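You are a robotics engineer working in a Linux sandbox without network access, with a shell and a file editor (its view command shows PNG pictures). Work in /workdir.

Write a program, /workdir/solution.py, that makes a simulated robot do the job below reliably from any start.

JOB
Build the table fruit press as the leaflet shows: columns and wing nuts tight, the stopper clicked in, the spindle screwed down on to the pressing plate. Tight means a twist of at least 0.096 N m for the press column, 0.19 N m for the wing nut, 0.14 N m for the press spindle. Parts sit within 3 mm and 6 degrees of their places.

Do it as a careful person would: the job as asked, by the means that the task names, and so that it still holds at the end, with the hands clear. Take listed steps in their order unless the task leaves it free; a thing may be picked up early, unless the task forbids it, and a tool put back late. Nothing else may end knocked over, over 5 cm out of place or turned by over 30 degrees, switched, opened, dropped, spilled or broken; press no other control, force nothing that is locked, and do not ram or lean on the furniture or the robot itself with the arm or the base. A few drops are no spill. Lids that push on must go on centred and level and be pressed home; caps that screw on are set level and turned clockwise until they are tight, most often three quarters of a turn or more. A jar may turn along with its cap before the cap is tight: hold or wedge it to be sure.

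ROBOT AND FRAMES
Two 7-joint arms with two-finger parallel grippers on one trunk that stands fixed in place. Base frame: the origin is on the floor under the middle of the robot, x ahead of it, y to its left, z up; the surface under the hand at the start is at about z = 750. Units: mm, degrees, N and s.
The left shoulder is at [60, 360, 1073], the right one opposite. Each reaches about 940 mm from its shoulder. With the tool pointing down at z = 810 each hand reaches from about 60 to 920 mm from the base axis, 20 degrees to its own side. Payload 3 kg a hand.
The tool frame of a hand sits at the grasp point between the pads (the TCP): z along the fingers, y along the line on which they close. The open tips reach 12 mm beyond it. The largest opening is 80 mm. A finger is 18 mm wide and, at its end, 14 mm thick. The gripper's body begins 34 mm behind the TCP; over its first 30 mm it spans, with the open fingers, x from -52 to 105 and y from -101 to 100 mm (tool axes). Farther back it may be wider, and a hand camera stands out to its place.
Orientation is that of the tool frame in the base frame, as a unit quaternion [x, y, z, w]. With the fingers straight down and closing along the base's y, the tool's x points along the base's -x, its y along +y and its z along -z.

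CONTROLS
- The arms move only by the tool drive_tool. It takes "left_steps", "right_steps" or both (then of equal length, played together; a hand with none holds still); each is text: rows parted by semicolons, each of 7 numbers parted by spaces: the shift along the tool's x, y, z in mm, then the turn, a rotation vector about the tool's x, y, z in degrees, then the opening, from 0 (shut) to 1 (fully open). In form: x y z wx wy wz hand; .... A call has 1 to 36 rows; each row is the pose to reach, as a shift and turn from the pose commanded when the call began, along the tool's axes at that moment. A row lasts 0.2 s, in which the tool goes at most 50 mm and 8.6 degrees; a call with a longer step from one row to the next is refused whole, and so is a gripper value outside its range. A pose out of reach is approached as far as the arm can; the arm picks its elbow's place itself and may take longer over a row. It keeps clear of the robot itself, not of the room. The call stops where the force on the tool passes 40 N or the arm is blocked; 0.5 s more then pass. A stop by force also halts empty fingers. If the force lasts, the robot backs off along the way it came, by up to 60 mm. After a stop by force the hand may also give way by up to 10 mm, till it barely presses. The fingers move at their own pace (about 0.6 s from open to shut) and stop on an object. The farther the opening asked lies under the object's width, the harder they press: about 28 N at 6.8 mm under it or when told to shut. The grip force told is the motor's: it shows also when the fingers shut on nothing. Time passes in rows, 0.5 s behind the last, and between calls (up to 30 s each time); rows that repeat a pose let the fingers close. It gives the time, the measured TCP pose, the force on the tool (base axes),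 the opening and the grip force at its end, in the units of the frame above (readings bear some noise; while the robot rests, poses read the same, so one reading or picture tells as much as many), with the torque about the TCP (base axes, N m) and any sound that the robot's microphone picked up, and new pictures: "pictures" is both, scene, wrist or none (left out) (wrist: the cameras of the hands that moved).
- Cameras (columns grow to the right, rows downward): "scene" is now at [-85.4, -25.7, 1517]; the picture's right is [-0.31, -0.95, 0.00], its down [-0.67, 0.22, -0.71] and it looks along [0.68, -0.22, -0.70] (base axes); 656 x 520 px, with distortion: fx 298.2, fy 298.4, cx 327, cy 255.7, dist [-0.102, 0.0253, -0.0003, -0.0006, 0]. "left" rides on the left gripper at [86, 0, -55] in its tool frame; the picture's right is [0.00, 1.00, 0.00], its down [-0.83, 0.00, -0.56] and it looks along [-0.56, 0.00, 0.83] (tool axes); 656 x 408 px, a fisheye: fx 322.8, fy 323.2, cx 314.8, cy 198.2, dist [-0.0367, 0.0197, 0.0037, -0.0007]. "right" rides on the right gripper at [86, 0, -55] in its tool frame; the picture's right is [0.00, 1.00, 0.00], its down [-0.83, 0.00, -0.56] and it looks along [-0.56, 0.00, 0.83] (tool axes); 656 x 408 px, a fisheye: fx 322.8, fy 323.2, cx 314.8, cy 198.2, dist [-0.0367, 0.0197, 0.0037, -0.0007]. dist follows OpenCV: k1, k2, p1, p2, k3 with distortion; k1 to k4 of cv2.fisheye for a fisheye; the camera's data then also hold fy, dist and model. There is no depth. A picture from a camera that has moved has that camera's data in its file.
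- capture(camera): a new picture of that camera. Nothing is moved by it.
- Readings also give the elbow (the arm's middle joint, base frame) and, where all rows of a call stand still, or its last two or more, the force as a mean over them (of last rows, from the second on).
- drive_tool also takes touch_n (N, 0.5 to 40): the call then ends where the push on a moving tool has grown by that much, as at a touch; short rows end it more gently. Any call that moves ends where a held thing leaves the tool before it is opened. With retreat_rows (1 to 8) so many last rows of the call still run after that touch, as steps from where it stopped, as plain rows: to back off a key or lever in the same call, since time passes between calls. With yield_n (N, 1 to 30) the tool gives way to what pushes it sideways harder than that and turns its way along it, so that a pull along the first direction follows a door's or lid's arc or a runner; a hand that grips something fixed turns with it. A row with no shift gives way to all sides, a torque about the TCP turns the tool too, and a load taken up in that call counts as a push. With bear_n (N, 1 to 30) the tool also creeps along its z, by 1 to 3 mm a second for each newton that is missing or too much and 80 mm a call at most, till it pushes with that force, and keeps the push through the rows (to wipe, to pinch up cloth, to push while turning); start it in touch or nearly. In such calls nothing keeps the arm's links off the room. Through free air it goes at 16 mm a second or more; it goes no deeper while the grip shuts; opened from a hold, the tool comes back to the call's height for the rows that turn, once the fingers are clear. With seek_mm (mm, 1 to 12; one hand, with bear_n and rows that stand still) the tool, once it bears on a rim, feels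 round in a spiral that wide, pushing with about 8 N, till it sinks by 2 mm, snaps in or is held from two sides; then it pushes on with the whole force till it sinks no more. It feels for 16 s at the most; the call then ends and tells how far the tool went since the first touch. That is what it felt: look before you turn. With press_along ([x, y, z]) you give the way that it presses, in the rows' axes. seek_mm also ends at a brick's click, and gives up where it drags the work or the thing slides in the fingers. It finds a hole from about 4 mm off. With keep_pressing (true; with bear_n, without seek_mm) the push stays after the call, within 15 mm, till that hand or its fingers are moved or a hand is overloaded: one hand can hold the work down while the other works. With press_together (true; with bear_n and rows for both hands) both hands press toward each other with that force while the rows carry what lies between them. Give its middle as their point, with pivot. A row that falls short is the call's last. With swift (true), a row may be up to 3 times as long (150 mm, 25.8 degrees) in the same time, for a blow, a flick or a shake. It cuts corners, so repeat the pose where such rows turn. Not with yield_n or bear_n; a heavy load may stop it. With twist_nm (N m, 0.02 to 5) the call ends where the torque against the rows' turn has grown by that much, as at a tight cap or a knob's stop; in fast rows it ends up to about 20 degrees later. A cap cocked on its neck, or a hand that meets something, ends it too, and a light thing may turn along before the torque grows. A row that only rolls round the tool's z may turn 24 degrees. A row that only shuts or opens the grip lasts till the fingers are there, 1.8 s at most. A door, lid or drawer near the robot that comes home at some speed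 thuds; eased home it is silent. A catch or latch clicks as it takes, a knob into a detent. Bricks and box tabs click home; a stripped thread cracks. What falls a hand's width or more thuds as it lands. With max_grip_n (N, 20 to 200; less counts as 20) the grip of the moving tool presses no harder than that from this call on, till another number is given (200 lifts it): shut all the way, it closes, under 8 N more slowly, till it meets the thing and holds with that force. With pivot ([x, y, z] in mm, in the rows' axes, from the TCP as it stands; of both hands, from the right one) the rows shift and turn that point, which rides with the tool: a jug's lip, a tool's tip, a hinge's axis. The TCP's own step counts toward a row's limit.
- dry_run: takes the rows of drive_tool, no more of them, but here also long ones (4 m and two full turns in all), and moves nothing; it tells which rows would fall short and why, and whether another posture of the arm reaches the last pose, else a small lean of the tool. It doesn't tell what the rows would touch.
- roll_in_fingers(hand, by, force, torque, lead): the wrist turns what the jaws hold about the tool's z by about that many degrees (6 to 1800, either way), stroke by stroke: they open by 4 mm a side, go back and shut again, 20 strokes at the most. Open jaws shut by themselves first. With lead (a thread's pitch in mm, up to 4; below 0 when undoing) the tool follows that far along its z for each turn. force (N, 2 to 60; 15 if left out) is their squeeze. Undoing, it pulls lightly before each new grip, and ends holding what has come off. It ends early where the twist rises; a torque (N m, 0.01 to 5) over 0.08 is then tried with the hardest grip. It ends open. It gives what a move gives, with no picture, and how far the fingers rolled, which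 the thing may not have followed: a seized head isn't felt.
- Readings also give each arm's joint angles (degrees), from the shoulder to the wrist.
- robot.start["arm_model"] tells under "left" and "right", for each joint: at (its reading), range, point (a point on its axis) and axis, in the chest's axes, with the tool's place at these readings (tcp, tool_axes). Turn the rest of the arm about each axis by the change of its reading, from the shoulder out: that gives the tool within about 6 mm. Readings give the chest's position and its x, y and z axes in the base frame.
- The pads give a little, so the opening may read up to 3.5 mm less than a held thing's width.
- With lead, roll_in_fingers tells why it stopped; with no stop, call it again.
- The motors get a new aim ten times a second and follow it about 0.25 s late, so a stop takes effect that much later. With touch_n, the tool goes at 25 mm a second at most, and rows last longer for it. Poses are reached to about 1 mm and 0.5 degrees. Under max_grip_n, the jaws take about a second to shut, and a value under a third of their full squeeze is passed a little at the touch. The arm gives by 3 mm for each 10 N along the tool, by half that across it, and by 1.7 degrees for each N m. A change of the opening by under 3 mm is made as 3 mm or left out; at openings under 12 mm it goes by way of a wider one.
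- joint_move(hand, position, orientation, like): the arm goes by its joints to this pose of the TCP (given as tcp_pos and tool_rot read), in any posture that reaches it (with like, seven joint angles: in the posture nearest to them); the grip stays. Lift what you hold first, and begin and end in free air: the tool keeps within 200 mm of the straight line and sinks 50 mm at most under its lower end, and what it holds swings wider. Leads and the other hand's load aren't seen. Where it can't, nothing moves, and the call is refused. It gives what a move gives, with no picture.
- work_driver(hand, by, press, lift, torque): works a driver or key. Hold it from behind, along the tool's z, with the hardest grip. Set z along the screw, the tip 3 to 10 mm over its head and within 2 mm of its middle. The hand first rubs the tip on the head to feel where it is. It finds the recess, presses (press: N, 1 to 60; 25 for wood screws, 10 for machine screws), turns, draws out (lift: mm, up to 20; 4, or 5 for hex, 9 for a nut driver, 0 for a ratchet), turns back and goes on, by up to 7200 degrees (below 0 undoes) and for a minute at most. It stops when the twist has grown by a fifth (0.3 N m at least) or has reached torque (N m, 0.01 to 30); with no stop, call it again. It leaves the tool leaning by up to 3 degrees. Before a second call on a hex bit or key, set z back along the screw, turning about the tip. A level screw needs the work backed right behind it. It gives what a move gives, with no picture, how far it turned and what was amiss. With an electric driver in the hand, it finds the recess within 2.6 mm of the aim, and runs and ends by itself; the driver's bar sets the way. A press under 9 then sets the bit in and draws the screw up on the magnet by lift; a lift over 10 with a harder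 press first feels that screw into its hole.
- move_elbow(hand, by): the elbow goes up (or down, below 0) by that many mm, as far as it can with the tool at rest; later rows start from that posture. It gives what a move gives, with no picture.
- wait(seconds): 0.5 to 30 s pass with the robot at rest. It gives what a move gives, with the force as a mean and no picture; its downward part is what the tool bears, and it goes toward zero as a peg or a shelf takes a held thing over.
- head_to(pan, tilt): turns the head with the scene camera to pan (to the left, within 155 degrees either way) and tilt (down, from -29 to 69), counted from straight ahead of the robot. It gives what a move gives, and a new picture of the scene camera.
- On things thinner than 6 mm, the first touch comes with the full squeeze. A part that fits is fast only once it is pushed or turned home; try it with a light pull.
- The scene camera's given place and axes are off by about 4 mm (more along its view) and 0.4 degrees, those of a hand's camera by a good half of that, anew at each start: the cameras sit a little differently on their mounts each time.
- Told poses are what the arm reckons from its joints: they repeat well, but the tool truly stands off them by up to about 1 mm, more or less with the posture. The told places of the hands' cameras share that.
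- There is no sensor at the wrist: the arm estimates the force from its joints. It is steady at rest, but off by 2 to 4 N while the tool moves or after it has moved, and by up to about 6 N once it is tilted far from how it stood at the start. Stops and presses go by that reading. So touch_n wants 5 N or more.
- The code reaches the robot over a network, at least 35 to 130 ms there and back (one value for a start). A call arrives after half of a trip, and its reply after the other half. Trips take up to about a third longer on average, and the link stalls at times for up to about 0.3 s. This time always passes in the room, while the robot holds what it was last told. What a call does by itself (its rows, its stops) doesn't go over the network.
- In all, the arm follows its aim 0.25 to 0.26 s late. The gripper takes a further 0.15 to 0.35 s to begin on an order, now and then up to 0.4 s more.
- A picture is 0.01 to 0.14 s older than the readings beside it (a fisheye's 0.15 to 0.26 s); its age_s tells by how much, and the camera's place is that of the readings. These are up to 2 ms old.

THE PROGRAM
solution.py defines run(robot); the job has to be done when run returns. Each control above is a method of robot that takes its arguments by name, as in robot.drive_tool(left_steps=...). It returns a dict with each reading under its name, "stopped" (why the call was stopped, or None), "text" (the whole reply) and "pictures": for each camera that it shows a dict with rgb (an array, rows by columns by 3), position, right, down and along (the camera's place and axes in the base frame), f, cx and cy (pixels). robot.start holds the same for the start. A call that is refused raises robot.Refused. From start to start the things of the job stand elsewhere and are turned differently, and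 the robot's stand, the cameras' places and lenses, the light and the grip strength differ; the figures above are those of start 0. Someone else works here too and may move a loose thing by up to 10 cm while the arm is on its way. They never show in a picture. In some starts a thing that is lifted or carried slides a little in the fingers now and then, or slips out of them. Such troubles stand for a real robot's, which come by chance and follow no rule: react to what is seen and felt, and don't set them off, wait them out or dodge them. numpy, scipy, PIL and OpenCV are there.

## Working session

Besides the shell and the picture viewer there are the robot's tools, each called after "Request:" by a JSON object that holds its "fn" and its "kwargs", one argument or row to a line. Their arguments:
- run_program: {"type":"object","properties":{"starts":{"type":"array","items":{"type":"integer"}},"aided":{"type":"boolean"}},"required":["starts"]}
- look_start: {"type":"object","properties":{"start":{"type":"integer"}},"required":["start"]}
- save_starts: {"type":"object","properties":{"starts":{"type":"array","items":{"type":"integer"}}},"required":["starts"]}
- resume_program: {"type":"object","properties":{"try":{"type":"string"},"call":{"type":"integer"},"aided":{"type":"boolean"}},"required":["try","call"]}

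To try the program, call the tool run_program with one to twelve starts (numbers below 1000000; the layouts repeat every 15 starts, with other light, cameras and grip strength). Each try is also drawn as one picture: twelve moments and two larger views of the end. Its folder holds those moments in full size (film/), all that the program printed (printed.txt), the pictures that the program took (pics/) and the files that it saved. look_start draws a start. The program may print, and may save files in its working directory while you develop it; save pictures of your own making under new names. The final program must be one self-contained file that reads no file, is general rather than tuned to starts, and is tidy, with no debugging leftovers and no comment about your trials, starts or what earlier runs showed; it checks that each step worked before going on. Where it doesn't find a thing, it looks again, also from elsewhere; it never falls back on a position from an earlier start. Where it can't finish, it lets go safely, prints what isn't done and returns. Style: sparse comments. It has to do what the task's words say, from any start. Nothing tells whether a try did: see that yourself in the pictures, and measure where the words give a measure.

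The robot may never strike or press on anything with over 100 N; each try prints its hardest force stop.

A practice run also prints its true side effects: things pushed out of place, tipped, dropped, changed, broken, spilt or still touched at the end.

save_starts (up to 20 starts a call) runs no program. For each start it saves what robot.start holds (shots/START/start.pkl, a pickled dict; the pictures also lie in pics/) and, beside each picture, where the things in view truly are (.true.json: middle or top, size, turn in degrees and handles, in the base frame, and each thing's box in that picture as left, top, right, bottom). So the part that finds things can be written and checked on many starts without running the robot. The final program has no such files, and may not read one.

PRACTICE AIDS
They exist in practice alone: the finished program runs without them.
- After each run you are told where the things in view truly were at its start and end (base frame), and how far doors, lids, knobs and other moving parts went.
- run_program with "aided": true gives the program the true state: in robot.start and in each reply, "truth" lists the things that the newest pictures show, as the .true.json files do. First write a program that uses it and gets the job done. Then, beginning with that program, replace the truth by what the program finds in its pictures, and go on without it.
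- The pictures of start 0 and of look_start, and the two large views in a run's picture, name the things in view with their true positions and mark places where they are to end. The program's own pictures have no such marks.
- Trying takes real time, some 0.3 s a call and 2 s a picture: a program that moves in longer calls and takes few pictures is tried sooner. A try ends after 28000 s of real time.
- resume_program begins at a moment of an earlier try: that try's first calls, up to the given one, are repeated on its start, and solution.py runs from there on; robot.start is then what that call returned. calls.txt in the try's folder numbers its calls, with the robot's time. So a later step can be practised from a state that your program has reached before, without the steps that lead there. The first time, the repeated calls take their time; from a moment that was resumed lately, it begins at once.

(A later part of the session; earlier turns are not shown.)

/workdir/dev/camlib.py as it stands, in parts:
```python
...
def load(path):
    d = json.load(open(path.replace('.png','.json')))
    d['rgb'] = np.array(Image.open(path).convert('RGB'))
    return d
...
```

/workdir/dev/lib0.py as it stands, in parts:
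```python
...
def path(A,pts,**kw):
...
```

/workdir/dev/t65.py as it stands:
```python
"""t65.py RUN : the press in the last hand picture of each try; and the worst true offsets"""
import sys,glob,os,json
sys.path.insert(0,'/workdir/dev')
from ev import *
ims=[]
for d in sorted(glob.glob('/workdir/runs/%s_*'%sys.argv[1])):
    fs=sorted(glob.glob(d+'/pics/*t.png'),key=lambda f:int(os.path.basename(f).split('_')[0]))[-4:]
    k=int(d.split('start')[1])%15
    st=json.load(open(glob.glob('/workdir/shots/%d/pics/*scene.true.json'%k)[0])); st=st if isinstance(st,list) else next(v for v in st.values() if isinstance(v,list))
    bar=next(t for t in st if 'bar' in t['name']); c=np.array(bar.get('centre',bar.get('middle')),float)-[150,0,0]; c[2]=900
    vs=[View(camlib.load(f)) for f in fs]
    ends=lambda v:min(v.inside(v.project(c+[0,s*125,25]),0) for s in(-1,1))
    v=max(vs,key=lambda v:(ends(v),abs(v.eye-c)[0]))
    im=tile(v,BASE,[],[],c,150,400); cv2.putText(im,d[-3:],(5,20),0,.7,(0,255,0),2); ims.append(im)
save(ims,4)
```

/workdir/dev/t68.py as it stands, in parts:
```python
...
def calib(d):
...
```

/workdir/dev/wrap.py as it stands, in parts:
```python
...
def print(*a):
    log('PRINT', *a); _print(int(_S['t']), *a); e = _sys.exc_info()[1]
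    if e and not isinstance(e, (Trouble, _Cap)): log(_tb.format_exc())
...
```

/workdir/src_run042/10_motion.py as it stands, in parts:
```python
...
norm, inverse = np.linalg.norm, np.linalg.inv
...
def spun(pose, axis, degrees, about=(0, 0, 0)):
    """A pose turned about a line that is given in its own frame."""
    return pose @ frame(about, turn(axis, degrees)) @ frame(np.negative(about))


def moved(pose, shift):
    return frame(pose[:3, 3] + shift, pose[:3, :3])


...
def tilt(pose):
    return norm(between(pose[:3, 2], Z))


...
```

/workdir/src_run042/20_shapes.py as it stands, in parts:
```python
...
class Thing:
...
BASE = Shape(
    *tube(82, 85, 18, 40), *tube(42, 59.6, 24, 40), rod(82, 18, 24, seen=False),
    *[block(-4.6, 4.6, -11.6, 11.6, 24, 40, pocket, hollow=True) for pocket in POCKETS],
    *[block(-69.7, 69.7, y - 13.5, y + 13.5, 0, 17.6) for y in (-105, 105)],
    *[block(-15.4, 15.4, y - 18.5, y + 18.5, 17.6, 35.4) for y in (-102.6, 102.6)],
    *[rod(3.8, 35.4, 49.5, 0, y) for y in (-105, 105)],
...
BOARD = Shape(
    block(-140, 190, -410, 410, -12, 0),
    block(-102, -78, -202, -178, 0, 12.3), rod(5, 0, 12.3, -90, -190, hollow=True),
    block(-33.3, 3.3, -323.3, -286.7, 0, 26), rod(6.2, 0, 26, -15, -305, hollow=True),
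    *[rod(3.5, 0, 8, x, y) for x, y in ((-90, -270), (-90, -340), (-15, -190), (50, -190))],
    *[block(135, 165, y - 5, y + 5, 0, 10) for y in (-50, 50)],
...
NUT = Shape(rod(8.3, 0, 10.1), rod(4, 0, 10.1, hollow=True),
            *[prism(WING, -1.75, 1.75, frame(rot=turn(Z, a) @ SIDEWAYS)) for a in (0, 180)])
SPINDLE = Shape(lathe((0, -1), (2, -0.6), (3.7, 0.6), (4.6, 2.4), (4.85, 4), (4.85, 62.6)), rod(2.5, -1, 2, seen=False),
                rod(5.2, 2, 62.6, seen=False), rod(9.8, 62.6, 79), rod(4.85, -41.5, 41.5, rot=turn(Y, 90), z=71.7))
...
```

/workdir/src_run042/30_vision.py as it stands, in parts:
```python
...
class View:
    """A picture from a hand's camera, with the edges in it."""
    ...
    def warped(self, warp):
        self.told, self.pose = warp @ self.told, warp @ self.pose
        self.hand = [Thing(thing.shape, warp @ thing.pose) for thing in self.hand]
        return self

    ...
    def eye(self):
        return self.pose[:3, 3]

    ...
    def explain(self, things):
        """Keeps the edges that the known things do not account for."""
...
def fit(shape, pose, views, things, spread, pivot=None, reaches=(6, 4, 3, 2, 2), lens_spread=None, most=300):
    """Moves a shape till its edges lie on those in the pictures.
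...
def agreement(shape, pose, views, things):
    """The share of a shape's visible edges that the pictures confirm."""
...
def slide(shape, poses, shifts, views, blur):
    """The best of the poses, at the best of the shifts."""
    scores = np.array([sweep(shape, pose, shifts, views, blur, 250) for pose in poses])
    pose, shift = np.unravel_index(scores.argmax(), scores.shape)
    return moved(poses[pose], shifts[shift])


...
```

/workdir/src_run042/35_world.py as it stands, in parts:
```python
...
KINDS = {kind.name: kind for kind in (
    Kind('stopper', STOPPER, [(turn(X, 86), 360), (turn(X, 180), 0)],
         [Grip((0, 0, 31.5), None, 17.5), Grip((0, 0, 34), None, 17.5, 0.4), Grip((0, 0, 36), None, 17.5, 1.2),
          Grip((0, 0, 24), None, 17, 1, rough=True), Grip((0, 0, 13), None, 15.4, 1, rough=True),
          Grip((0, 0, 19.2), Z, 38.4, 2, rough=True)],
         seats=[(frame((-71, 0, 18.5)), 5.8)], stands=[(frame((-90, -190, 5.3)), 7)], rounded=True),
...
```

Request:
{"fn": "run_program", "kwargs": {
  "starts": [643,644,645,646,649,650,651,652,653,654,655,656]
}}

```text
start 643: the program ran to its end; ended at 1054 s after 726 calls; force stops 0; side effects: none; picture: runs/042_start643/film.png
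truly, at the start (base frame, mm): basket slat middle [602.0, 362.0, 808.0], turned 0.0 degrees; basket slat middle [602.0, 316.0, 808.0], turned 0.0 degrees; basket slat middle [602.0, 270.0, 808.0], turned 0.0 degrees; basket slat middle [602.0, 224.0, 808.0], turned 0.0 degrees; basket slat middle [602.0, 178.0, 808.0], turned 0.0 degrees; basket slat middle [658.0, 362.0, 808.0], turned 0.0 degrees; basket slat middle [658.0, 316.0, 808.0], turned 0.0 degrees; basket slat middle [658.0, 270.0, 808.0], turned 0.0 degrees; basket slat middle [658.0, 224.0, 808.0], turned 0.0 degrees; basket slat middle [658.0, 178.0, 808.0], turned 0.0 degrees; basket hoop middle [838.0, 385.0, 768.0], turned -88.0 degrees; pressing plate middle [658.0, -410.0, 811.0], turned 10.0 degrees; cross bar middle [830.0, -10.0, 783.0], turned -90.0 degrees; drain stopper middle [516.0, 66.0, 758.0], turned 159.0 degrees; press column middle [665.0, -200.0, 825.0], turned -90.0 degrees; press column middle [730.0, -200.0, 825.0], turned -90.0 degrees
truly, at the end (base frame, mm): basket slat middle [730.0, -10.0, 828.0], turned 0.0 degrees; basket slat middle [721.0, -39.0, 828.0], turned -36.0 degrees; basket slat middle [696.0, 37.0, 828.0], turned 72.0 degrees; basket slat middle [665.0, -58.0, 828.0], turned -109.0 degrees; basket slat middle [721.0, 19.0, 828.0], turned 36.0 degrees; basket slat middle [630.0, -10.0, 828.0], turned 0.0 degrees; basket slat middle [640.0, -39.0, 828.0], turned 36.0 degrees; basket slat middle [640.0, 19.0, 828.0], turned 144.0 degrees; basket slat middle [665.0, 38.0, 828.0], turned -73.0 degrees; basket slat middle [696.0, -58.0, 828.0], turned -72.0 degrees; basket hoop middle [679.0, -11.0, 864.0], turned -91.0 degrees; pressing plate middle [680.0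, -10.0, 835.0], turned 24.0 degrees; cross bar middle [681.0, -11.0, 907.0], turned -90.0 degrees; drain stopper middle [609.0, -10.0, 799.0], turned -130.0 degrees; press column middle [680.0, -115.0, 862.0], turned -75.0 degrees; press column middle [681.0, 95.0, 862.0], turned -75.0 degrees
The press is built.

start 644: the program ran to its end; ended at 1209 s after 813 calls; force stops 0; side effects: none; picture: runs/042_start644/film.png
truly, at the start (base frame, mm): basket slat middle [602.0, 212.0, 808.0], turned 0.0 degrees; basket slat middle [602.0, 166.0, 808.0], turned 0.0 degrees; basket slat middle [602.0, 120.0, 808.0], turned 0.0 degrees; basket slat middle [602.0, 74.0, 808.0], turned 0.0 degrees; basket slat middle [602.0, 28.0, 808.0], turned 0.0 degrees; basket slat middle [658.0, 212.0, 808.0], turned 0.0 degrees; basket slat middle [658.0, 166.0, 808.0], turned 0.0 degrees; basket slat middle [658.0, 120.0, 808.0], turned 0.0 degrees; basket slat middle [658.0, 74.0, 808.0], turned 0.0 degrees; basket slat middle [658.0, 28.0, 808.0], turned 0.0 degrees; basket hoop middle [829.0, 198.0, 771.0], turned 163.0 degrees; pressing plate middle [809.0, -532.0, 811.0], turned 23.0 degrees; cross bar middle [830.0, -160.0, 783.0], turned -90.0 degrees; drain stopper middle [731.0, -387.0, 770.0], turned -3.0 degrees; press column middle [665.0, -350.0, 825.0], turned -90.0 degrees; press column middle [730.0, -350.0, 825.0], turned -90.0 degrees
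truly, at the end (base frame, mm): basket slat middle [639.0, -190.0, 828.0], turned 36.0 degrees; basket slat middle [638.0, -131.0, 828.0], turned 144.0 degrees; basket slat middle [719.0, -131.0, 828.0], turned 36.0 degrees; basket slat middle [694.0, -208.0, 828.0], turned -71.0 degrees; basket slat middle [694.0, -113.0, 828.0], turned -108.0 degrees; basket slat middle [629.0, -161.0, 828.0], turned 0.0 degrees; basket slat middle [663.0, -208.0, 828.0], turned -108.0 degrees; basket slat middle [729.0, -161.0, 828.0], turned 0.0 degrees; basket slat middle [719.0, -190.0, 828.0], turned -36.0 degrees; basket slat middle [663.0, -113.0, 828.0], turned -72.0 degrees; basket hoop middle [678.0, -161.0, 864.0], turned 90.0 degrees; pressing plate middle [678.0, -160.0, 835.0], turned 56.0 degrees; cross bar middle [679.0, -161.0, 907.0], turned -90.0 degrees; drain stopper middle [608.0, -161.0, 799.0], turned 161.0 degrees; press column middle [679.0, -56.0, 862.0], turned -60.0 degrees; press column middle [679.0, -266.0, 862.0], turned -74.0 degrees
nut: the fingers met something
The press is built.

start 645: the program ran to its end; ended at 1067 s after 744 calls; force stops 0; side effects: none; picture: runs/042_start645/film.png
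truly, at the start (base frame, mm): basket slat middle [552.0, 162.0, 808.0], turned 0.0 degrees; basket slat middle [552.0, 116.0, 808.0], turned 0.0 degrees; basket slat middle [552.0, 70.0, 808.0], turned 0.0 degrees; basket slat middle [552.0, 24.0, 808.0], turned 0.0 degrees; basket slat middle [552.0, -22.0, 808.0], turned 0.0 degrees; basket slat middle [608.0, 162.0, 808.0], turned 0.0 degrees; basket slat middle [608.0, 116.0, 808.0], turned 0.0 degrees; basket slat middle [608.0, 70.0, 808.0], turned 0.0 degrees; basket slat middle [608.0, 24.0, 808.0], turned 0.0 degrees; basket slat middle [608.0, -22.0, 808.0], turned 0.0 degrees; basket hoop middle [763.0, 124.0, 771.0], turned -133.0 degrees; pressing plate middle [792.0, -420.0, 811.0], turned -8.0 degrees; cross bar middle [780.0, -210.0, 783.0], turned -90.0 degrees; drain stopper middle [513.0, -365.0, 770.0], turned -148.0 degrees; press column middle [615.0, -400.0, 825.0], turned -90.0 degrees; press column middle [680.0, -400.0, 825.0], turned -90.0 degrees
truly, at the end (base frame, mm): basket slat middle [579.0, -211.0, 828.0], turned 0.0 degrees; basket slat middle [669.0, -181.0, 828.0], turned 36.0 degrees; basket slat middle [613.0, -258.0, 828.0], turned -108.0 degrees; basket slat middle [669.0, -240.0, 828.0], turned -36.0 degrees; basket slat middle [644.0, -258.0, 828.0], turned -72.0 degrees; basket slat middle [588.0, -181.0, 828.0], turned -36.0 degrees; basket slat middle [679.0, -211.0, 828.0], turned 0.0 degrees; basket slat middle [589.0, -240.0, 828.0], turned 36.0 degrees; basket slat middle [614.0, -163.0, 828.0], turned 108.0 degrees; basket slat middle [644.0, -163.0, 828.0], turned -108.0 degrees; basket hoop middle [628.0, -211.0, 864.0], turned -90.0 degrees; pressing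 plate middle [629.0, -210.0, 835.0], turned 24.0 degrees; cross bar middle [629.0, -211.0, 907.0], turned -90.0 degrees; drain stopper middle [558.0, -211.0, 799.0], turned 15.0 degrees; press column middle [629.0, -316.0, 862.0], turned -90.0 degrees; press column middle [629.0, -106.0, 862.0], turned -75.0 degrees
slat: it left the fingers
plate: it left the fingers
The press is built.

start 646: the program ran to its end; ended at 1023 s after 701 calls; force stops 0; side effects: none; picture: runs/042_start646/film.png
truly, at the start (base frame, mm): basket slat middle [552.0, 312.0, 808.0], turned 0.0 degrees; basket slat middle [552.0, 266.0, 808.0], turned 0.0 degrees; basket slat middle [552.0, 220.0, 808.0], turned 0.0 degrees; basket slat middle [552.0, 174.0, 808.0], turned 0.0 degrees; basket slat middle [552.0, 128.0, 808.0], turned 0.0 degrees; basket slat middle [608.0, 312.0, 808.0], turned 0.0 degrees; basket slat middle [608.0, 266.0, 808.0], turned 0.0 degrees; basket slat middle [608.0, 220.0, 808.0], turned 0.0 degrees; basket slat middle [608.0, 174.0, 808.0], turned 0.0 degrees; basket slat middle [608.0, 128.0, 808.0], turned 0.0 degrees; basket hoop middle [816.0, 263.0, 771.0], turned -120.0 degrees; pressing plate middle [699.0, -492.0, 807.0], turned 157.0 degrees; cross bar middle [780.0, -60.0, 783.0], turned -90.0 degrees; drain stopper middle [802.0, -231.0, 770.0], turned -19.0 degrees; press column middle [615.0, -250.0, 825.0], turned -90.0 degrees; press column middle [680.0, -250.0, 825.0], turned -90.0 degrees
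truly, at the end (base frame, mm): basket slat middle [679.0, -61.0, 828.0], turned 0.0 degrees; basket slat middle [669.0, -90.0, 828.0], turned -36.0 degrees; basket slat middle [669.0, -32.0, 828.0], turned 36.0 degrees; basket slat middle [645.0, -14.0, 828.0], turned 72.0 degrees; basket slat middle [645.0, -108.0, 828.0], turned 108.0 degrees; basket slat middle [579.0, -61.0, 828.0], turned 0.0 degrees; basket slat middle [589.0, -90.0, 828.0], turned 36.0 degrees; basket slat middle [589.0, -32.0, 828.0], turned 144.0 degrees; basket slat middle [614.0, -109.0, 828.0], turned -108.0 degrees; basket slat middle [614.0, -13.0, 828.0], turned 108.0 degrees; basket hoop middle [629.0, -62.0, 864.0], turned -90.0 degrees; pressing plate middle [630.0, -60.0, 835.0], turned 141.0 degrees; cross bar middle [630.0, -62.0, 907.0], turned -90.0 degrees; drain stopper middle [558.0, -61.0, 799.0], turned 164.0 degrees; press column middle [629.0, -166.0, 862.0], turned -70.0 degrees; press column middle [629.0, 44.0, 862.0], turned -68.0 degrees
The press is built.

start 649: the program ran to its end; ended at 1118 s after 733 calls; force stops 0; side effects: none; picture: runs/042_start649/film.png
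truly, at the start (base frame, mm): basket slat middle [552.0, 162.0, 808.0], turned 0.0 degrees; basket slat middle [552.0, 116.0, 808.0], turned 0.0 degrees; basket slat middle [552.0, 70.0, 808.0], turned 0.0 degrees; basket slat middle [552.0, 24.0, 808.0], turned 0.0 degrees; basket slat middle [552.0, -22.0, 808.0], turned 0.0 degrees; basket slat middle [608.0, 162.0, 808.0], turned 0.0 degrees; basket slat middle [608.0, 116.0, 808.0], turned 0.0 degrees; basket slat middle [608.0, 70.0, 808.0], turned 0.0 degrees; basket slat middle [608.0, 24.0, 808.0], turned 0.0 degrees; basket slat middle [608.0, -22.0, 808.0], turned 0.0 degrees; basket hoop middle [802.0, 165.0, 769.0], turned -39.0 degrees; pressing plate middle [720.0, -584.0, 811.0], turned 60.0 degrees; cross bar middle [780.0, -210.0, 783.0], turned -90.0 degrees; drain stopper middle [512.0, -139.0, 770.0], turned -137.0 degrees; press column middle [615.0, -400.0, 825.0], turned -90.0 degrees; press column middle [680.0, -400.0, 825.0], turned -90.0 degrees
truly, at the end (base frame, mm): basket slat middle [579.0, -210.0, 828.0], turned 0.0 degrees; basket slat middle [588.0, -240.0, 828.0], turned -144.0 degrees; basket slat middle [669.0, -240.0, 828.0], turned -36.0 degrees; basket slat middle [644.0, -163.0, 828.0], turned -108.0 degrees; basket slat middle [613.0, -258.0, 828.0], turned 72.0 degrees; basket slat middle [588.0, -181.0, 828.0], turned -36.0 degrees; basket slat middle [679.0, -210.0, 828.0], turned 0.0 degrees; basket slat middle [669.0, -181.0, 828.0], turned 36.0 degrees; basket slat middle [644.0, -258.0, 828.0], turned -71.0 degrees; basket slat middle [613.0, -163.0, 828.0], turned 108.0 degrees; basket hoop middle [629.0, -211.0, 864.0], turned -90.0 degrees; pressing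 plate middle [628.0, -210.0, 835.0], turned 100.0 degrees; cross bar middle [629.0, -211.0, 907.0], turned -90.0 degrees; drain stopper middle [558.0, -210.0, 799.0], turned -164.0 degrees; press column middle [629.0, -315.0, 862.0], turned -90.0 degrees; press column middle [629.0, -105.0, 862.0], turned -75.0 degrees
The press is built.

start 650: the program ran to its end; ended at 1283 s after 793 calls; force stops 0; side effects: none; picture: runs/042_start650/film.png
truly, at the start (base frame, mm): basket slat middle [652.0, 212.0, 808.0], turned 0.0 degrees; basket slat middle [652.0, 166.0, 808.0], turned 0.0 degrees; basket slat middle [652.0, 120.0, 808.0], turned 0.0 degrees; basket slat middle [652.0, 74.0, 808.0], turned 0.0 degrees; basket slat middle [652.0, 28.0, 808.0], turned 0.0 degrees; basket slat middle [708.0, 212.0, 808.0], turned 0.0 degrees; basket slat middle [708.0, 166.0, 808.0], turned 0.0 degrees; basket slat middle [708.0, 120.0, 808.0], turned 0.0 degrees; basket slat middle [708.0, 74.0, 808.0], turned 0.0 degrees; basket slat middle [708.0, 28.0, 808.0], turned 0.0 degrees; basket hoop middle [827.0, 233.0, 771.0], turned 142.0 degrees; pressing plate middle [911.0, -512.0, 811.0], turned -164.0 degrees; cross bar middle [880.0, -160.0, 783.0], turned -90.0 degrees; drain stopper middle [750.0, -530.0, 770.0], turned -110.0 degrees; press column middle [715.0, -350.0, 825.0], turned -90.0 degrees; press column middle [780.0, -350.0, 825.0], turned -90.0 degrees
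truly, at the end (base frame, mm): basket slat middle [715.0, -112.0, 828.0], turned 108.0 degrees; basket slat middle [691.0, -130.0, 828.0], turned -36.0 degrees; basket slat middle [771.0, -130.0, 828.0], turned 36.0 degrees; basket slat middle [771.0, -189.0, 828.0], turned -36.0 degrees; basket slat middle [746.0, -112.0, 828.0], turned -109.0 degrees; basket slat middle [681.0, -159.0, 828.0], turned 0.0 degrees; basket slat middle [690.0, -188.0, 828.0], turned 36.0 degrees; basket slat middle [781.0, -160.0, 828.0], turned 0.0 degrees; basket slat middle [746.0, -207.0, 828.0], turned -72.0 degrees; basket slat middle [715.0, -207.0, 828.0], turned 72.0 degrees; basket hoop middle [730.0, -160.0, 864.0], turned 90.0 degrees; pressing plate middle [731.0, -158.0, 835.0], turned 101.0 degrees; cross bar middle [731.0, -160.0, 907.0], turned -90.0 degrees; drain stopper middle [660.0, -159.0, 799.0], turned 133.0 degrees; press column middle [731.0, -54.0, 862.0], turned -53.0 degrees; press column middle [730.0, -264.0, 862.0], turned -75.0 degrees
The press is built.

start 651: the program ran to its end; ended at 1162 s after 781 calls; force stops 0; side effects: none; picture: runs/042_start651/film.png
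truly, at the start (base frame, mm): basket slat middle [552.0, 262.0, 808.0], turned 0.0 degrees; basket slat middle [552.0, 216.0, 808.0], turned 0.0 degrees; basket slat middle [552.0, 170.0, 808.0], turned 0.0 degrees; basket slat middle [552.0, 124.0, 808.0], turned 0.0 degrees; basket slat middle [552.0, 78.0, 808.0], turned 0.0 degrees; basket slat middle [608.0, 262.0, 808.0], turned 0.0 degrees; basket slat middle [608.0, 216.0, 808.0], turned 0.0 degrees; basket slat middle [608.0, 170.0, 808.0], turned 0.0 degrees; basket slat middle [608.0, 124.0, 808.0], turned 0.0 degrees; basket slat middle [608.0, 78.0, 808.0], turned 0.0 degrees; basket hoop middle [782.0, 284.0, 769.0], turned 29.0 degrees; pressing plate middle [798.0, -396.0, 811.0], turned 123.0 degrees; cross bar middle [780.0, -110.0, 783.0], turned -90.0 degrees; drain stopper middle [767.0, -589.0, 758.0], turned 132.0 degrees; press column middle [615.0, -300.0, 825.0], turned -90.0 degrees; press column middle [680.0, -300.0, 825.0], turned -90.0 degrees
truly, at the end (base frame, mm): basket slat middle [590.0, -139.0, 828.0], turned 35.0 degrees; basket slat middle [670.0, -139.0, 828.0], turned -36.0 degrees; basket slat middle [646.0, -63.0, 828.0], turned 72.0 degrees; basket slat middle [615.0, -157.0, 828.0], turned 72.0 degrees; basket slat middle [645.0, -157.0, 828.0], turned -72.0 degrees; basket slat middle [581.0, -110.0, 828.0], turned 0.0 degrees; basket slat middle [680.0, -110.0, 828.0], turned 0.0 degrees; basket slat middle [590.0, -81.0, 828.0], turned 144.0 degrees; basket slat middle [615.0, -63.0, 828.0], turned -72.0 degrees; basket slat middle [671.0, -81.0, 828.0], turned -144.0 degrees; basket hoop middle [631.0, -110.0, 864.0], turned 90.0 degrees; pressing plate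 middle [631.0, -110.0, 835.0], turned 137.0 degrees; cross bar middle [630.0, -109.0, 907.0], turned -90.0 degrees; drain stopper middle [559.0, -110.0, 799.0], turned -42.0 degrees; press column middle [630.0, -215.0, 862.0], turned -75.0 degrees; press column middle [631.0, -5.0, 862.0], turned -76.0 degrees
plate: it left the fingers
The press is built.

start 652: the program ran to its end; ended at 1097 s after 745 calls; force stops 0; side effects: none; picture: runs/042_start652/film.png
truly, at the start (base frame, mm): basket slat middle [552.0, 312.0, 808.0], turned 0.0 degrees; basket slat middle [552.0, 266.0, 808.0], turned 0.0 degrees; basket slat middle [552.0, 220.0, 808.0], turned 0.0 degrees; basket slat middle [552.0, 174.0, 808.0], turned 0.0 degrees; basket slat middle [552.0, 128.0, 808.0], turned 0.0 degrees; basket slat middle [608.0, 312.0, 808.0], turned 0.0 degrees; basket slat middle [608.0, 266.0, 808.0], turned 0.0 degrees; basket slat middle [608.0, 220.0, 808.0], turned 0.0 degrees; basket slat middle [608.0, 174.0, 808.0], turned 0.0 degrees; basket slat middle [608.0, 128.0, 808.0], turned 0.0 degrees; basket hoop middle [737.0, 219.0, 771.0], turned -44.0 degrees; pressing plate middle [723.0, -430.0, 811.0], turned -177.0 degrees; cross bar middle [780.0, -60.0, 783.0], turned -90.0 degrees; drain stopper middle [722.0, -283.0, 770.0], turned -7.0 degrees; press column middle [615.0, -250.0, 825.0], turned -90.0 degrees; press column middle [680.0, -250.0, 825.0], turned -90.0 degrees
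truly, at the end (base frame, mm): basket slat middle [680.0, -60.0, 828.0], turned 0.0 degrees; basket slat middle [670.0, -89.0, 828.0], turned -36.0 degrees; basket slat middle [645.0, -12.0, 828.0], turned 72.0 degrees; basket slat middle [615.0, -12.0, 828.0], turned -72.0 degrees; basket slat middle [670.0, -31.0, 828.0], turned 36.0 degrees; basket slat middle [580.0, -60.0, 828.0], turned 0.0 degrees; basket slat middle [589.0, -89.0, 828.0], turned 36.0 degrees; basket slat middle [589.0, -31.0, 828.0], turned 144.0 degrees; basket slat middle [615.0, -107.0, 828.0], turned -108.0 degrees; basket slat middle [645.0, -107.0, 828.0], turned -72.0 degrees; basket hoop middle [629.0, -60.0, 864.0], turned 90.0 degrees; pressing plate middle [630.0, -60.0, 835.0], turned -159.0 degrees; cross bar middle [630.0, -61.0, 907.0], turned -90.0 degrees; drain stopper middle [559.0, -60.0, 799.0], turned 14.0 degrees; press column middle [630.0, -165.0, 862.0], turned -75.0 degrees; press column middle [630.0, 45.0, 862.0], turned -69.0 degrees
The press is built.

start 653: the program ran to its end; ended at 1095 s after 701 calls; force stops 0; side effects: none; picture: runs/042_start653/film.png
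truly, at the start (base frame, mm): basket slat middle [552.0, 262.0, 808.0], turned 0.0 degrees; basket slat middle [552.0, 216.0, 808.0], turned 0.0 degrees; basket slat middle [552.0, 170.0, 808.0], turned 0.0 degrees; basket slat middle [552.0, 124.0, 808.0], turned 0.0 degrees; basket slat middle [552.0, 78.0, 808.0], turned 0.0 degrees; basket slat middle [608.0, 262.0, 808.0], turned 0.0 degrees; basket slat middle [608.0, 216.0, 808.0], turned 0.0 degrees; basket slat middle [608.0, 170.0, 808.0], turned 0.0 degrees; basket slat middle [608.0, 124.0, 808.0], turned 0.0 degrees; basket slat middle [608.0, 78.0, 808.0], turned 0.0 degrees; basket hoop middle [727.0, 159.0, 771.0], turned -173.0 degrees; pressing plate middle [715.0, -435.0, 811.0], turned -90.0 degrees; cross bar middle [780.0, -110.0, 783.0], turned -90.0 degrees; drain stopper middle [722.0, -274.0, 770.0], turned 26.0 degrees; press column middle [615.0, -300.0, 825.0], turned -90.0 degrees; press column middle [680.0, -300.0, 825.0], turned -90.0 degrees
truly, at the end (base frame, mm): basket slat middle [681.0, -111.0, 828.0], turned 0.0 degrees; basket slat middle [672.0, -82.0, 828.0], turned 36.0 degrees; basket slat middle [672.0, -140.0, 828.0], turned -36.0 degrees; basket slat middle [647.0, -158.0, 828.0], turned -72.0 degrees; basket slat middle [647.0, -63.0, 828.0], turned 72.0 degrees; basket slat middle [581.0, -111.0, 828.0], turned 0.0 degrees; basket slat middle [591.0, -140.0, 828.0], turned 36.0 degrees; basket slat middle [591.0, -81.0, 828.0], turned -36.0 degrees; basket slat middle [616.0, -158.0, 828.0], turned 72.0 degrees; basket slat middle [616.0, -63.0, 828.0], turned 108.0 degrees; basket hoop middle [632.0, -111.0, 864.0], turned -90.0 degrees; pressing plate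 middle [633.0, -111.0, 835.0], turned -70.0 degrees; cross bar middle [632.0, -110.0, 907.0], turned -90.0 degrees; drain stopper middle [560.0, -111.0, 799.0], turned -16.0 degrees; press column middle [631.0, -216.0, 862.0], turned -75.0 degrees; press column middle [632.0, -6.0, 862.0], turned -90.0 degrees
The press is built.

start 654: the program ran to its end; ended at 1065 s after 725 calls; force stops 0; side effects: none; picture: runs/042_start654/film.png
truly, at the start (base frame, mm): basket slat middle [552.0, 212.0, 808.0], turned 0.0 degrees; basket slat middle [552.0, 166.0, 808.0], turned 0.0 degrees; basket slat middle [552.0, 120.0, 808.0], turned 0.0 degrees; basket slat middle [552.0, 74.0, 808.0], turned 0.0 degrees; basket slat middle [552.0, 28.0, 808.0], turned 0.0 degrees; basket slat middle [608.0, 212.0, 808.0], turned 0.0 degrees; basket slat middle [608.0, 166.0, 808.0], turned 0.0 degrees; basket slat middle [608.0, 120.0, 808.0], turned 0.0 degrees; basket slat middle [608.0, 74.0, 808.0], turned 0.0 degrees; basket slat middle [608.0, 28.0, 808.0], turned 0.0 degrees; basket hoop middle [690.0, 173.0, 771.0], turned 1.0 degrees; pressing plate middle [650.0, -592.0, 807.0], turned 13.0 degrees; cross bar middle [780.0, -160.0, 783.0], turned -90.0 degrees; drain stopper middle [510.0, -454.0, 770.0], turned -146.0 degrees; press column middle [615.0, -350.0, 825.0], turned -90.0 degrees; press column middle [680.0, -350.0, 825.0], turned -90.0 degrees
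truly, at the end (base frame, mm): basket slat middle [589.0, -189.0, 828.0], turned 36.0 degrees; basket slat middle [588.0, -131.0, 828.0], turned 144.0 degrees; basket slat middle [614.0, -208.0, 828.0], turned -108.0 degrees; basket slat middle [669.0, -131.0, 828.0], turned 36.0 degrees; basket slat middle [645.0, -207.0, 828.0], turned -72.0 degrees; basket slat middle [579.0, -160.0, 828.0], turned 0.0 degrees; basket slat middle [679.0, -160.0, 828.0], turned 0.0 degrees; basket slat middle [614.0, -112.0, 828.0], turned -72.0 degrees; basket slat middle [645.0, -113.0, 828.0], turned -108.0 degrees; basket slat middle [669.0, -189.0, 828.0], turned -36.0 degrees; basket hoop middle [629.0, -160.0, 864.0], turned -90.0 degrees; pressing plate middle [628.0, -159.0, 835.0], turned -3.0 degrees; cross bar middle [630.0, -161.0, 907.0], turned -90.0 degrees; drain stopper middle [558.0, -160.0, 799.0], turned 16.0 degrees; press column middle [629.0, -55.0, 862.0], turned -60.0 degrees; press column middle [629.0, -265.0, 862.0], turned -75.0 degrees
hoop: it is no longer where it was
The press is built.

start 655: the program ran to its end; ended at 1002 s after 708 calls; force stops 0; side effects: none; picture: runs/042_start655/film.png
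truly, at the start (base frame, mm): basket slat middle [552.0, 312.0, 808.0], turned 0.0 degrees; basket slat middle [552.0, 266.0, 808.0], turned 0.0 degrees; basket slat middle [552.0, 220.0, 808.0], turned 0.0 degrees; basket slat middle [552.0, 174.0, 808.0], turned 0.0 degrees; basket slat middle [552.0, 128.0, 808.0], turned 0.0 degrees; basket slat middle [608.0, 312.0, 808.0], turned 0.0 degrees; basket slat middle [608.0, 266.0, 808.0], turned 0.0 degrees; basket slat middle [608.0, 220.0, 808.0], turned 0.0 degrees; basket slat middle [608.0, 174.0, 808.0], turned 0.0 degrees; basket slat middle [608.0, 128.0, 808.0], turned 0.0 degrees; basket hoop middle [756.0, 310.0, 771.0], turned 47.0 degrees; pressing plate middle [777.0, -326.0, 811.0], turned 8.0 degrees; cross bar middle [780.0, -60.0, 783.0], turned -90.0 degrees; drain stopper middle [473.0, -429.0, 758.0], turned -162.0 degrees; press column middle [615.0, -250.0, 825.0], turned -90.0 degrees; press column middle [680.0, -250.0, 825.0], turned -90.0 degrees
truly, at the end (base frame, mm): basket slat middle [679.0, -62.0, 828.0], turned 0.0 degrees; basket slat middle [669.0, -90.0, 828.0], turned -36.0 degrees; basket slat middle [588.0, -32.0, 828.0], turned 144.0 degrees; basket slat middle [644.0, -109.0, 828.0], turned 108.0 degrees; basket slat middle [669.0, -32.0, 828.0], turned 36.0 degrees; basket slat middle [579.0, -61.0, 828.0], turned 0.0 degrees; basket slat middle [588.0, -91.0, 828.0], turned 36.0 degrees; basket slat middle [613.0, -14.0, 828.0], turned 108.0 degrees; basket slat middle [644.0, -14.0, 828.0], turned 72.0 degrees; basket slat middle [613.0, -109.0, 828.0], turned 72.0 degrees; basket hoop middle [629.0, -62.0, 864.0], turned 90.0 degrees; pressing plate middle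 [629.0, -61.0, 835.0], turned 24.0 degrees; cross bar middle [629.0, -62.0, 907.0], turned -90.0 degrees; drain stopper middle [558.0, -61.0, 799.0], turned 99.0 degrees; press column middle [629.0, -166.0, 862.0], turned -75.0 degrees; press column middle [629.0, 44.0, 862.0], turned -75.0 degrees
The press is built.

start 656: the program ran to its end; ended at 1103 s after 742 calls; force stops 0; side effects: none; picture: runs/042_start656/film.png
truly, at the start (base frame, mm): basket slat middle [552.0, 262.0, 808.0], turned 0.0 degrees; basket slat middle [552.0, 216.0, 808.0], turned 0.0 degrees; basket slat middle [552.0, 170.0, 808.0], turned 0.0 degrees; basket slat middle [552.0, 124.0, 808.0], turned 0.0 degrees; basket slat middle [552.0, 78.0, 808.0], turned 0.0 degrees; basket slat middle [608.0, 262.0, 808.0], turned 0.0 degrees; basket slat middle [608.0, 216.0, 808.0], turned 0.0 degrees; basket slat middle [608.0, 170.0, 808.0], turned 0.0 degrees; basket slat middle [608.0, 124.0, 808.0], turned 0.0 degrees; basket slat middle [608.0, 78.0, 808.0], turned 0.0 degrees; basket hoop middle [825.0, 237.0, 771.0], turned -124.0 degrees; pressing plate middle [723.0, -419.0, 811.0], turned -151.0 degrees; cross bar middle [780.0, -110.0, 783.0], turned -90.0 degrees; drain stopper middle [587.0, -544.0, 758.0], turned -58.0 degrees; press column middle [615.0, -300.0, 825.0], turned -90.0 degrees; press column middle [680.0, -300.0, 825.0], turned -90.0 degrees
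truly, at the end (base frame, mm): basket slat middle [679.0, -110.0, 828.0], turned 0.0 degrees; basket slat middle [613.0, -158.0, 828.0], turned -108.0 degrees; basket slat middle [669.0, -140.0, 828.0], turned -36.0 degrees; basket slat middle [644.0, -62.0, 828.0], turned -108.0 degrees; basket slat middle [644.0, -158.0, 828.0], turned -71.0 degrees; basket slat middle [579.0, -110.0, 828.0], turned 0.0 degrees; basket slat middle [589.0, -139.0, 828.0], turned 36.0 degrees; basket slat middle [588.0, -81.0, 828.0], turned 144.0 degrees; basket slat middle [613.0, -63.0, 828.0], turned 108.0 degrees; basket slat middle [669.0, -81.0, 828.0], turned -144.0 degrees; basket hoop middle [630.0, -110.0, 864.0], turned -90.0 degrees; pressing plate middle [628.0, -110.0, 835.0], turned -127.0 degrees; cross bar middle [629.0, -111.0, 907.0], turned -90.0 degrees; drain stopper middle [558.0, -110.0, 799.0], turned 15.0 degrees; press column middle [629.0, -215.0, 862.0], turned -74.0 degrees; press column middle [629.0, -5.0, 862.0], turned -75.0 degrees
nut: the fingers met something
The press is built.
```

```bash
cd /workdir && cmp solution.py runs/042_start643/solution.py && cmp solution.py dev/sol.py && echo same && python3 dev/t65.py 042 && cp /tmp/ev.png /tmp/end42.png && cat dev/t68.py; ls runs/042_start644/pics | tail -12; grep -h "fingers met something" runs/03[3-6]_*/printed.txt runs/04[01]_*/printed.txt | sed 's/^[0-9]* //' | sort | uniq -c
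```

```text
same
"""t68.py FOLDER... : the hoop in the last four hand pictures"""
import sys; sys.path.insert(0,'/workdir/dev')
from ev import *
from multiprocessing import Pool
def calib(d):
    fs=sorted([f for f in glob.glob(d+'/pics/*t.png') if not os.path.basename(f).startswith('000')],key=lambda f:int(os.path.basename(f).split('_')[0]))
    k=int(d.split('start')[1])%15
    st=json.load(open(glob.glob('/workdir/shots/%d/pics/*scene.true.json'%k)[0])); st=st if isinstance(st,list) else next(v for v in st.values() if isinstance(v,list))
    bar=next(t for t in st if 'bar' in t['name']); c=np.array(bar.get('centre',bar.get('middle')),float)-[150,0,0]; c[2]=762
    vs=[View(camlib.load(f),np.eye(4),79.9) for f in fs[:4]]
    find_fingers(vs)
    for v in vs: v.explain([])
    pose=slide(BASE,[frame(c)],grid(*[np.arange(-12,13,2)]*2),vs,3)
    sp=(10,10,8,.01,.01,5)
    pose=fit(BASE,pose,vs,[],sp,pose,(8,6,4),None,500); base=fit(BASE,pose,vs,[],sp,pose,(4,3,3,2,2),LENS_SPREAD,500)
    lens={'right':inverse(vs[0].told)@vs[0].pose}
    ls=[View(camlib.load(f),np.eye(4),79.9) for f in fs if 'left' in f][:5]; find_fingers(ls)
    seen=fit(BOARD,base,ls,[Thing(BASE,base)],(.5,.5,.3,.01,.01,.1),base,(6,4,3,2,2),LENS_SPREAD,800)
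    lens['left']=inverse(ls[0].told)@ls[0].pose; warp=base@inverse(seen)
    return fs,base,lens,warp
def one(d):
    fs,base,lens,warp=calib(d)
    views=[View(camlib.load(f),lens['left' if 'left' in f else 'right'],79.9).warped(warp if 'left' in f else np.eye(4)) for f in fs[-4:]]
    th=[Thing(BOARD,base)]+[Thing(k.shape,moved(base@l,-k.travel*Z)) for k in KINDS.values() for l,_ in k.seats if k.shape is not HOOP]
    seat=base@frame((0,0,93))
    b=fit(BASE,base,views,th+[Thing(HOOP,seat)],(1.5,1.5,.01,.01,.01,.7),base,(6,4,3,2),most=600)
    th.append(Thing(BASE,b)); seat=b@frame((0,0,93))
    for v in views: v.explain(th)
    p=slide(HOOP,[seat],grid(*[np.arange(-7,7.1,.5)]*2),views,.8)
    q=fit(HOOP,p,views,th,(3,3,.5,1,1,3),None,(4,3,2,2))
    q2=fit(HOOP,seat,views,th,(3,3,.5,1,1,3),None,(9,6,4,3,2,2))
    return '%s base %s slide %s fit %s %.2f direct %s %.2f'%(d[-12:],(b-base)[:2,3],(p-seat)[:2,3],(q-seat)[:3,3],agreement(HOOP,q,views,th),(q2-seat)[:3,3],agreement(HOOP,q2,views,th))
if __name__=='__main__':
    for l in Pool(4).imap(one,sys.argv[1:]): print(l)
818_right.json
818_right.png
855_right.json
855_right.png
858_right.json
858_right.png
861_right.json
861_right.png
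864_right.json
864_right.png
867_right.json
867_right.png
      1 slat: the fingers met something
      2 stopper: the fingers met something
```

View /tmp/end42.png

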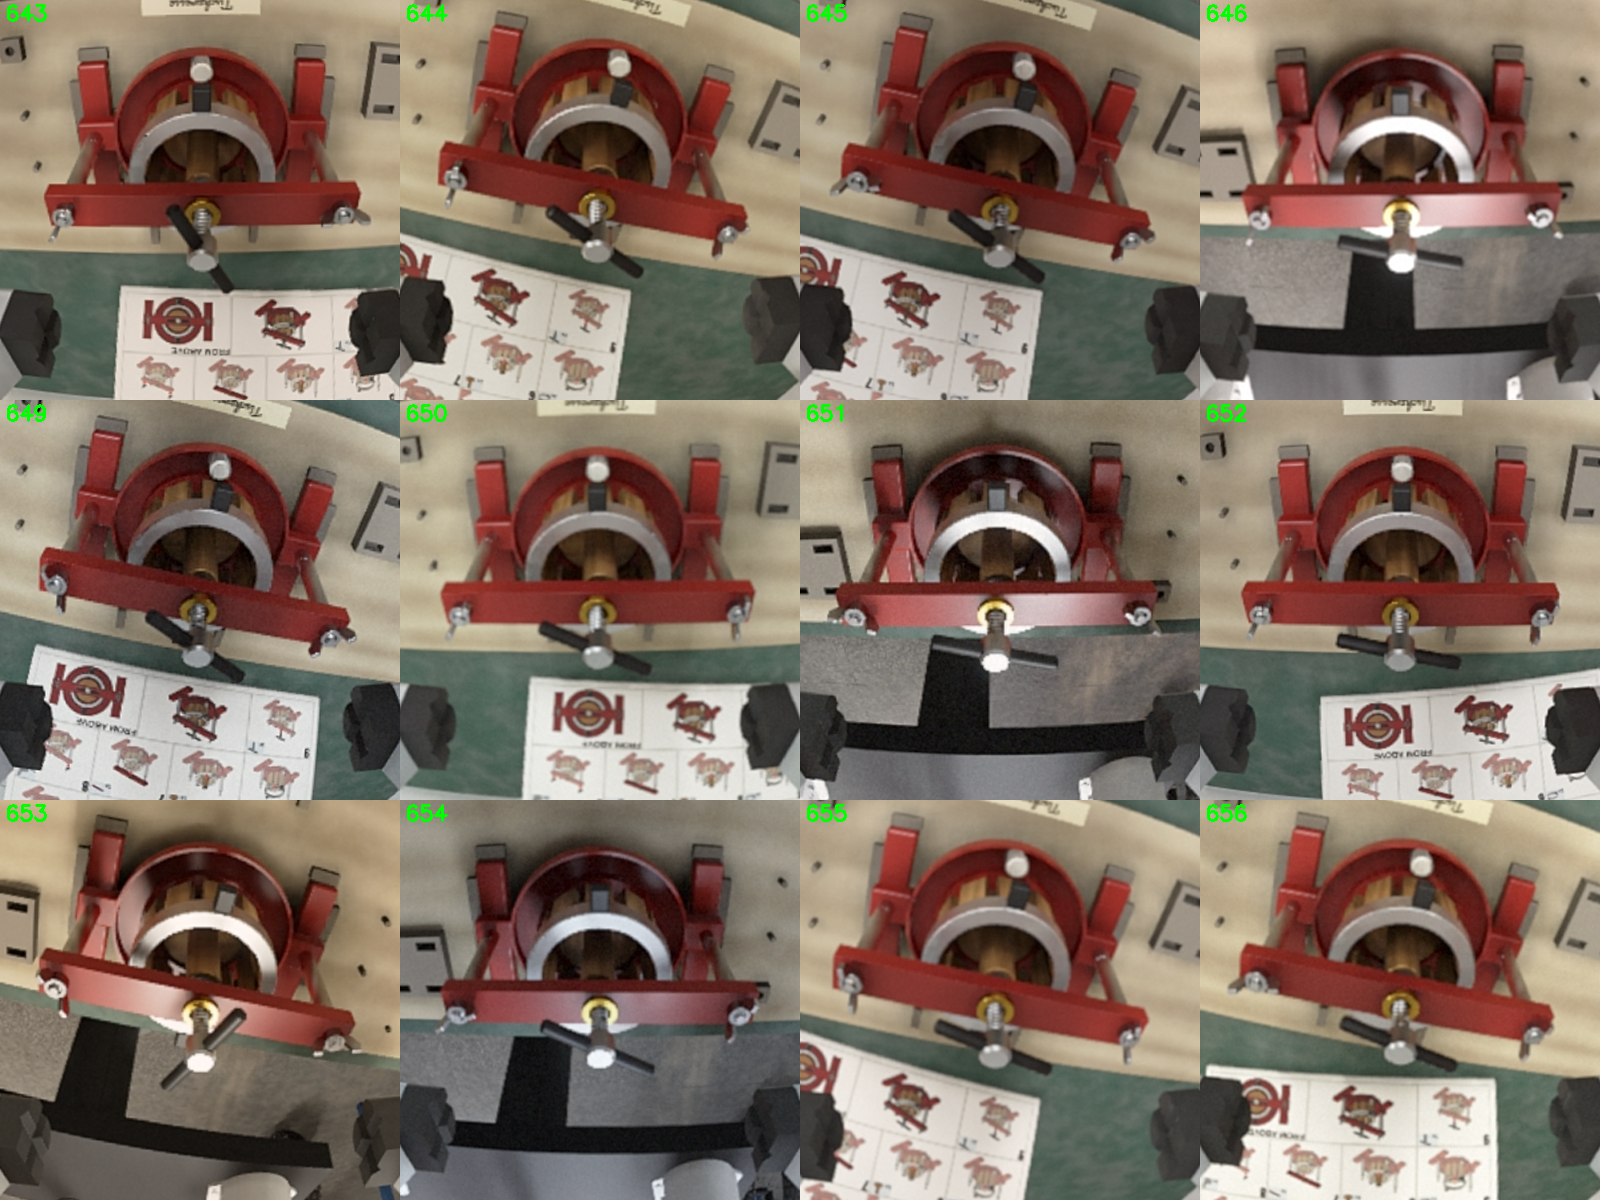

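```bash
cd /workdir && cat > dev/t71.py <<'EOF'
"""t71.py FOLDER... : nuts and spindle against their tight places, from the last four hand pictures"""
import sys; sys.path.insert(0,'/workdir/dev')
from t68 import *
def one(d):
    fs,base,lens,warp=calib(d)
    views=[View(camlib.load(f),lens['left' if 'left' in f else 'right'],79.9).warped(warp if 'left' in f else np.eye(4)) for f in fs[-4:]]
    mk=lambda b:[Thing(k.shape,moved(b@l,-k.travel*Z)) for k in KINDS.values() for l,_ in k.seats]
    b=fit(BASE,base,views,[Thing(BOARD,base)]+mk(base),(1.5,1.5,.01,.01,.01,.7),base,(6,4,3,2),most=600)
    th=mk(b); out=d[-3:]
    for t in th:
        if t.shape not in (NUT,SPINDLE): continue
        rest=[x for x in th if x is not t]+[Thing(BASE,b),Thing(BOARD,base)]
        for v in views: v.explain(rest)
        p=slide(t.shape,[spun(t.pose,Z,a) for a in range(0,180,5)],np.outer(np.arange(-5,16,.75),Z),views,.8)
        q=fit(t.shape,p,views,rest,(1.5,1.5,2,1.5,1.5,3),None,(4,3,2,2))
        out+=' | %s dz %+.1f xy %.1f tilt %.1f (%.2f)'%('nut' if t.shape is NUT else 'spindle',(q-t.pose)[2,3],norm((q-t.pose)[:2,3]),tilt(q),agreement(t.shape,q,views,rest))
    return out
if __name__=='__main__':
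    for l in Pool(2).imap(one,sys.argv[1:]): print(l)
EOF
python3 dev/t71.py runs/042_*
```

```text
643 | nut dz -1.1 xy 0.4 tilt 0.2 (0.24) | nut dz -0.0 xy 0.7 tilt 0.3 (0.27) | spindle dz +0.2 xy 0.7 tilt 1.4 (0.43)
644 | nut dz -0.6 xy 0.8 tilt 0.3 (0.19) | nut dz -2.0 xy 0.5 tilt 0.4 (0.16) | spindle dz -0.2 xy 0.2 tilt 0.6 (0.27)
645 | nut dz -0.9 xy 0.4 tilt 0.5 (0.23) | nut dz -0.8 xy 0.3 tilt 0.3 (0.20) | spindle dz -0.1 xy 1.5 tilt 1.9 (0.38)
646 | nut dz -1.5 xy 0.6 tilt 0.3 (0.17) | nut dz -1.5 xy 0.4 tilt 0.4 (0.21) | spindle dz +0.1 xy 3.4 tilt 1.5 (0.42)
649 | nut dz -1.5 xy 0.8 tilt 0.5 (0.20) | nut dz -0.5 xy 0.5 tilt 0.5 (0.23) | spindle dz +0.1 xy 0.7 tilt 0.4 (0.41)
650 | nut dz -1.1 xy 0.9 tilt 0.1 (0.25) | nut dz -1.3 xy 0.2 tilt 0.3 (0.20) | spindle dz +0.3 xy 2.4 tilt 1.6 (0.29)
651 | nut dz -1.3 xy 0.5 tilt 0.3 (0.22) | nut dz -2.0 xy 0.7 tilt 0.3 (0.17) | spindle dz -0.5 xy 1.9 tilt 1.6 (0.34)
652 | nut dz -1.0 xy 0.3 tilt 0.4 (0.20) | nut dz -2.2 xy 0.3 tilt 0.6 (0.17) | spindle dz -0.5 xy 0.3 tilt 0.7 (0.29)
653 | nut dz -1.1 xy 1.0 tilt 0.6 (0.22) | nut dz -2.0 xy 0.3 tilt 0.3 (0.18) | spindle dz -0.1 xy 0.6 tilt 0.2 (0.42)
654 | nut dz -1.4 xy 0.5 tilt 0.4 (0.25) | nut dz -1.8 xy 0.1 tilt 0.6 (0.17) | spindle dz -0.2 xy 1.4 tilt 1.6 (0.33)
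655 | nut dz -1.3 xy 0.5 tilt 0.3 (0.17) | nut dz -1.0 xy 0.2 tilt 0.6 (0.19) | spindle dz +0.3 xy 1.6 tilt 1.7 (0.33)
656 | nut dz +3.4 xy 0.4 tilt 0.7 (0.18) | nut dz -2.0 xy 0.5 tilt 0.5 (0.17) | spindle dz -0.6 xy 1.1 tilt 1.2 (0.31)
```

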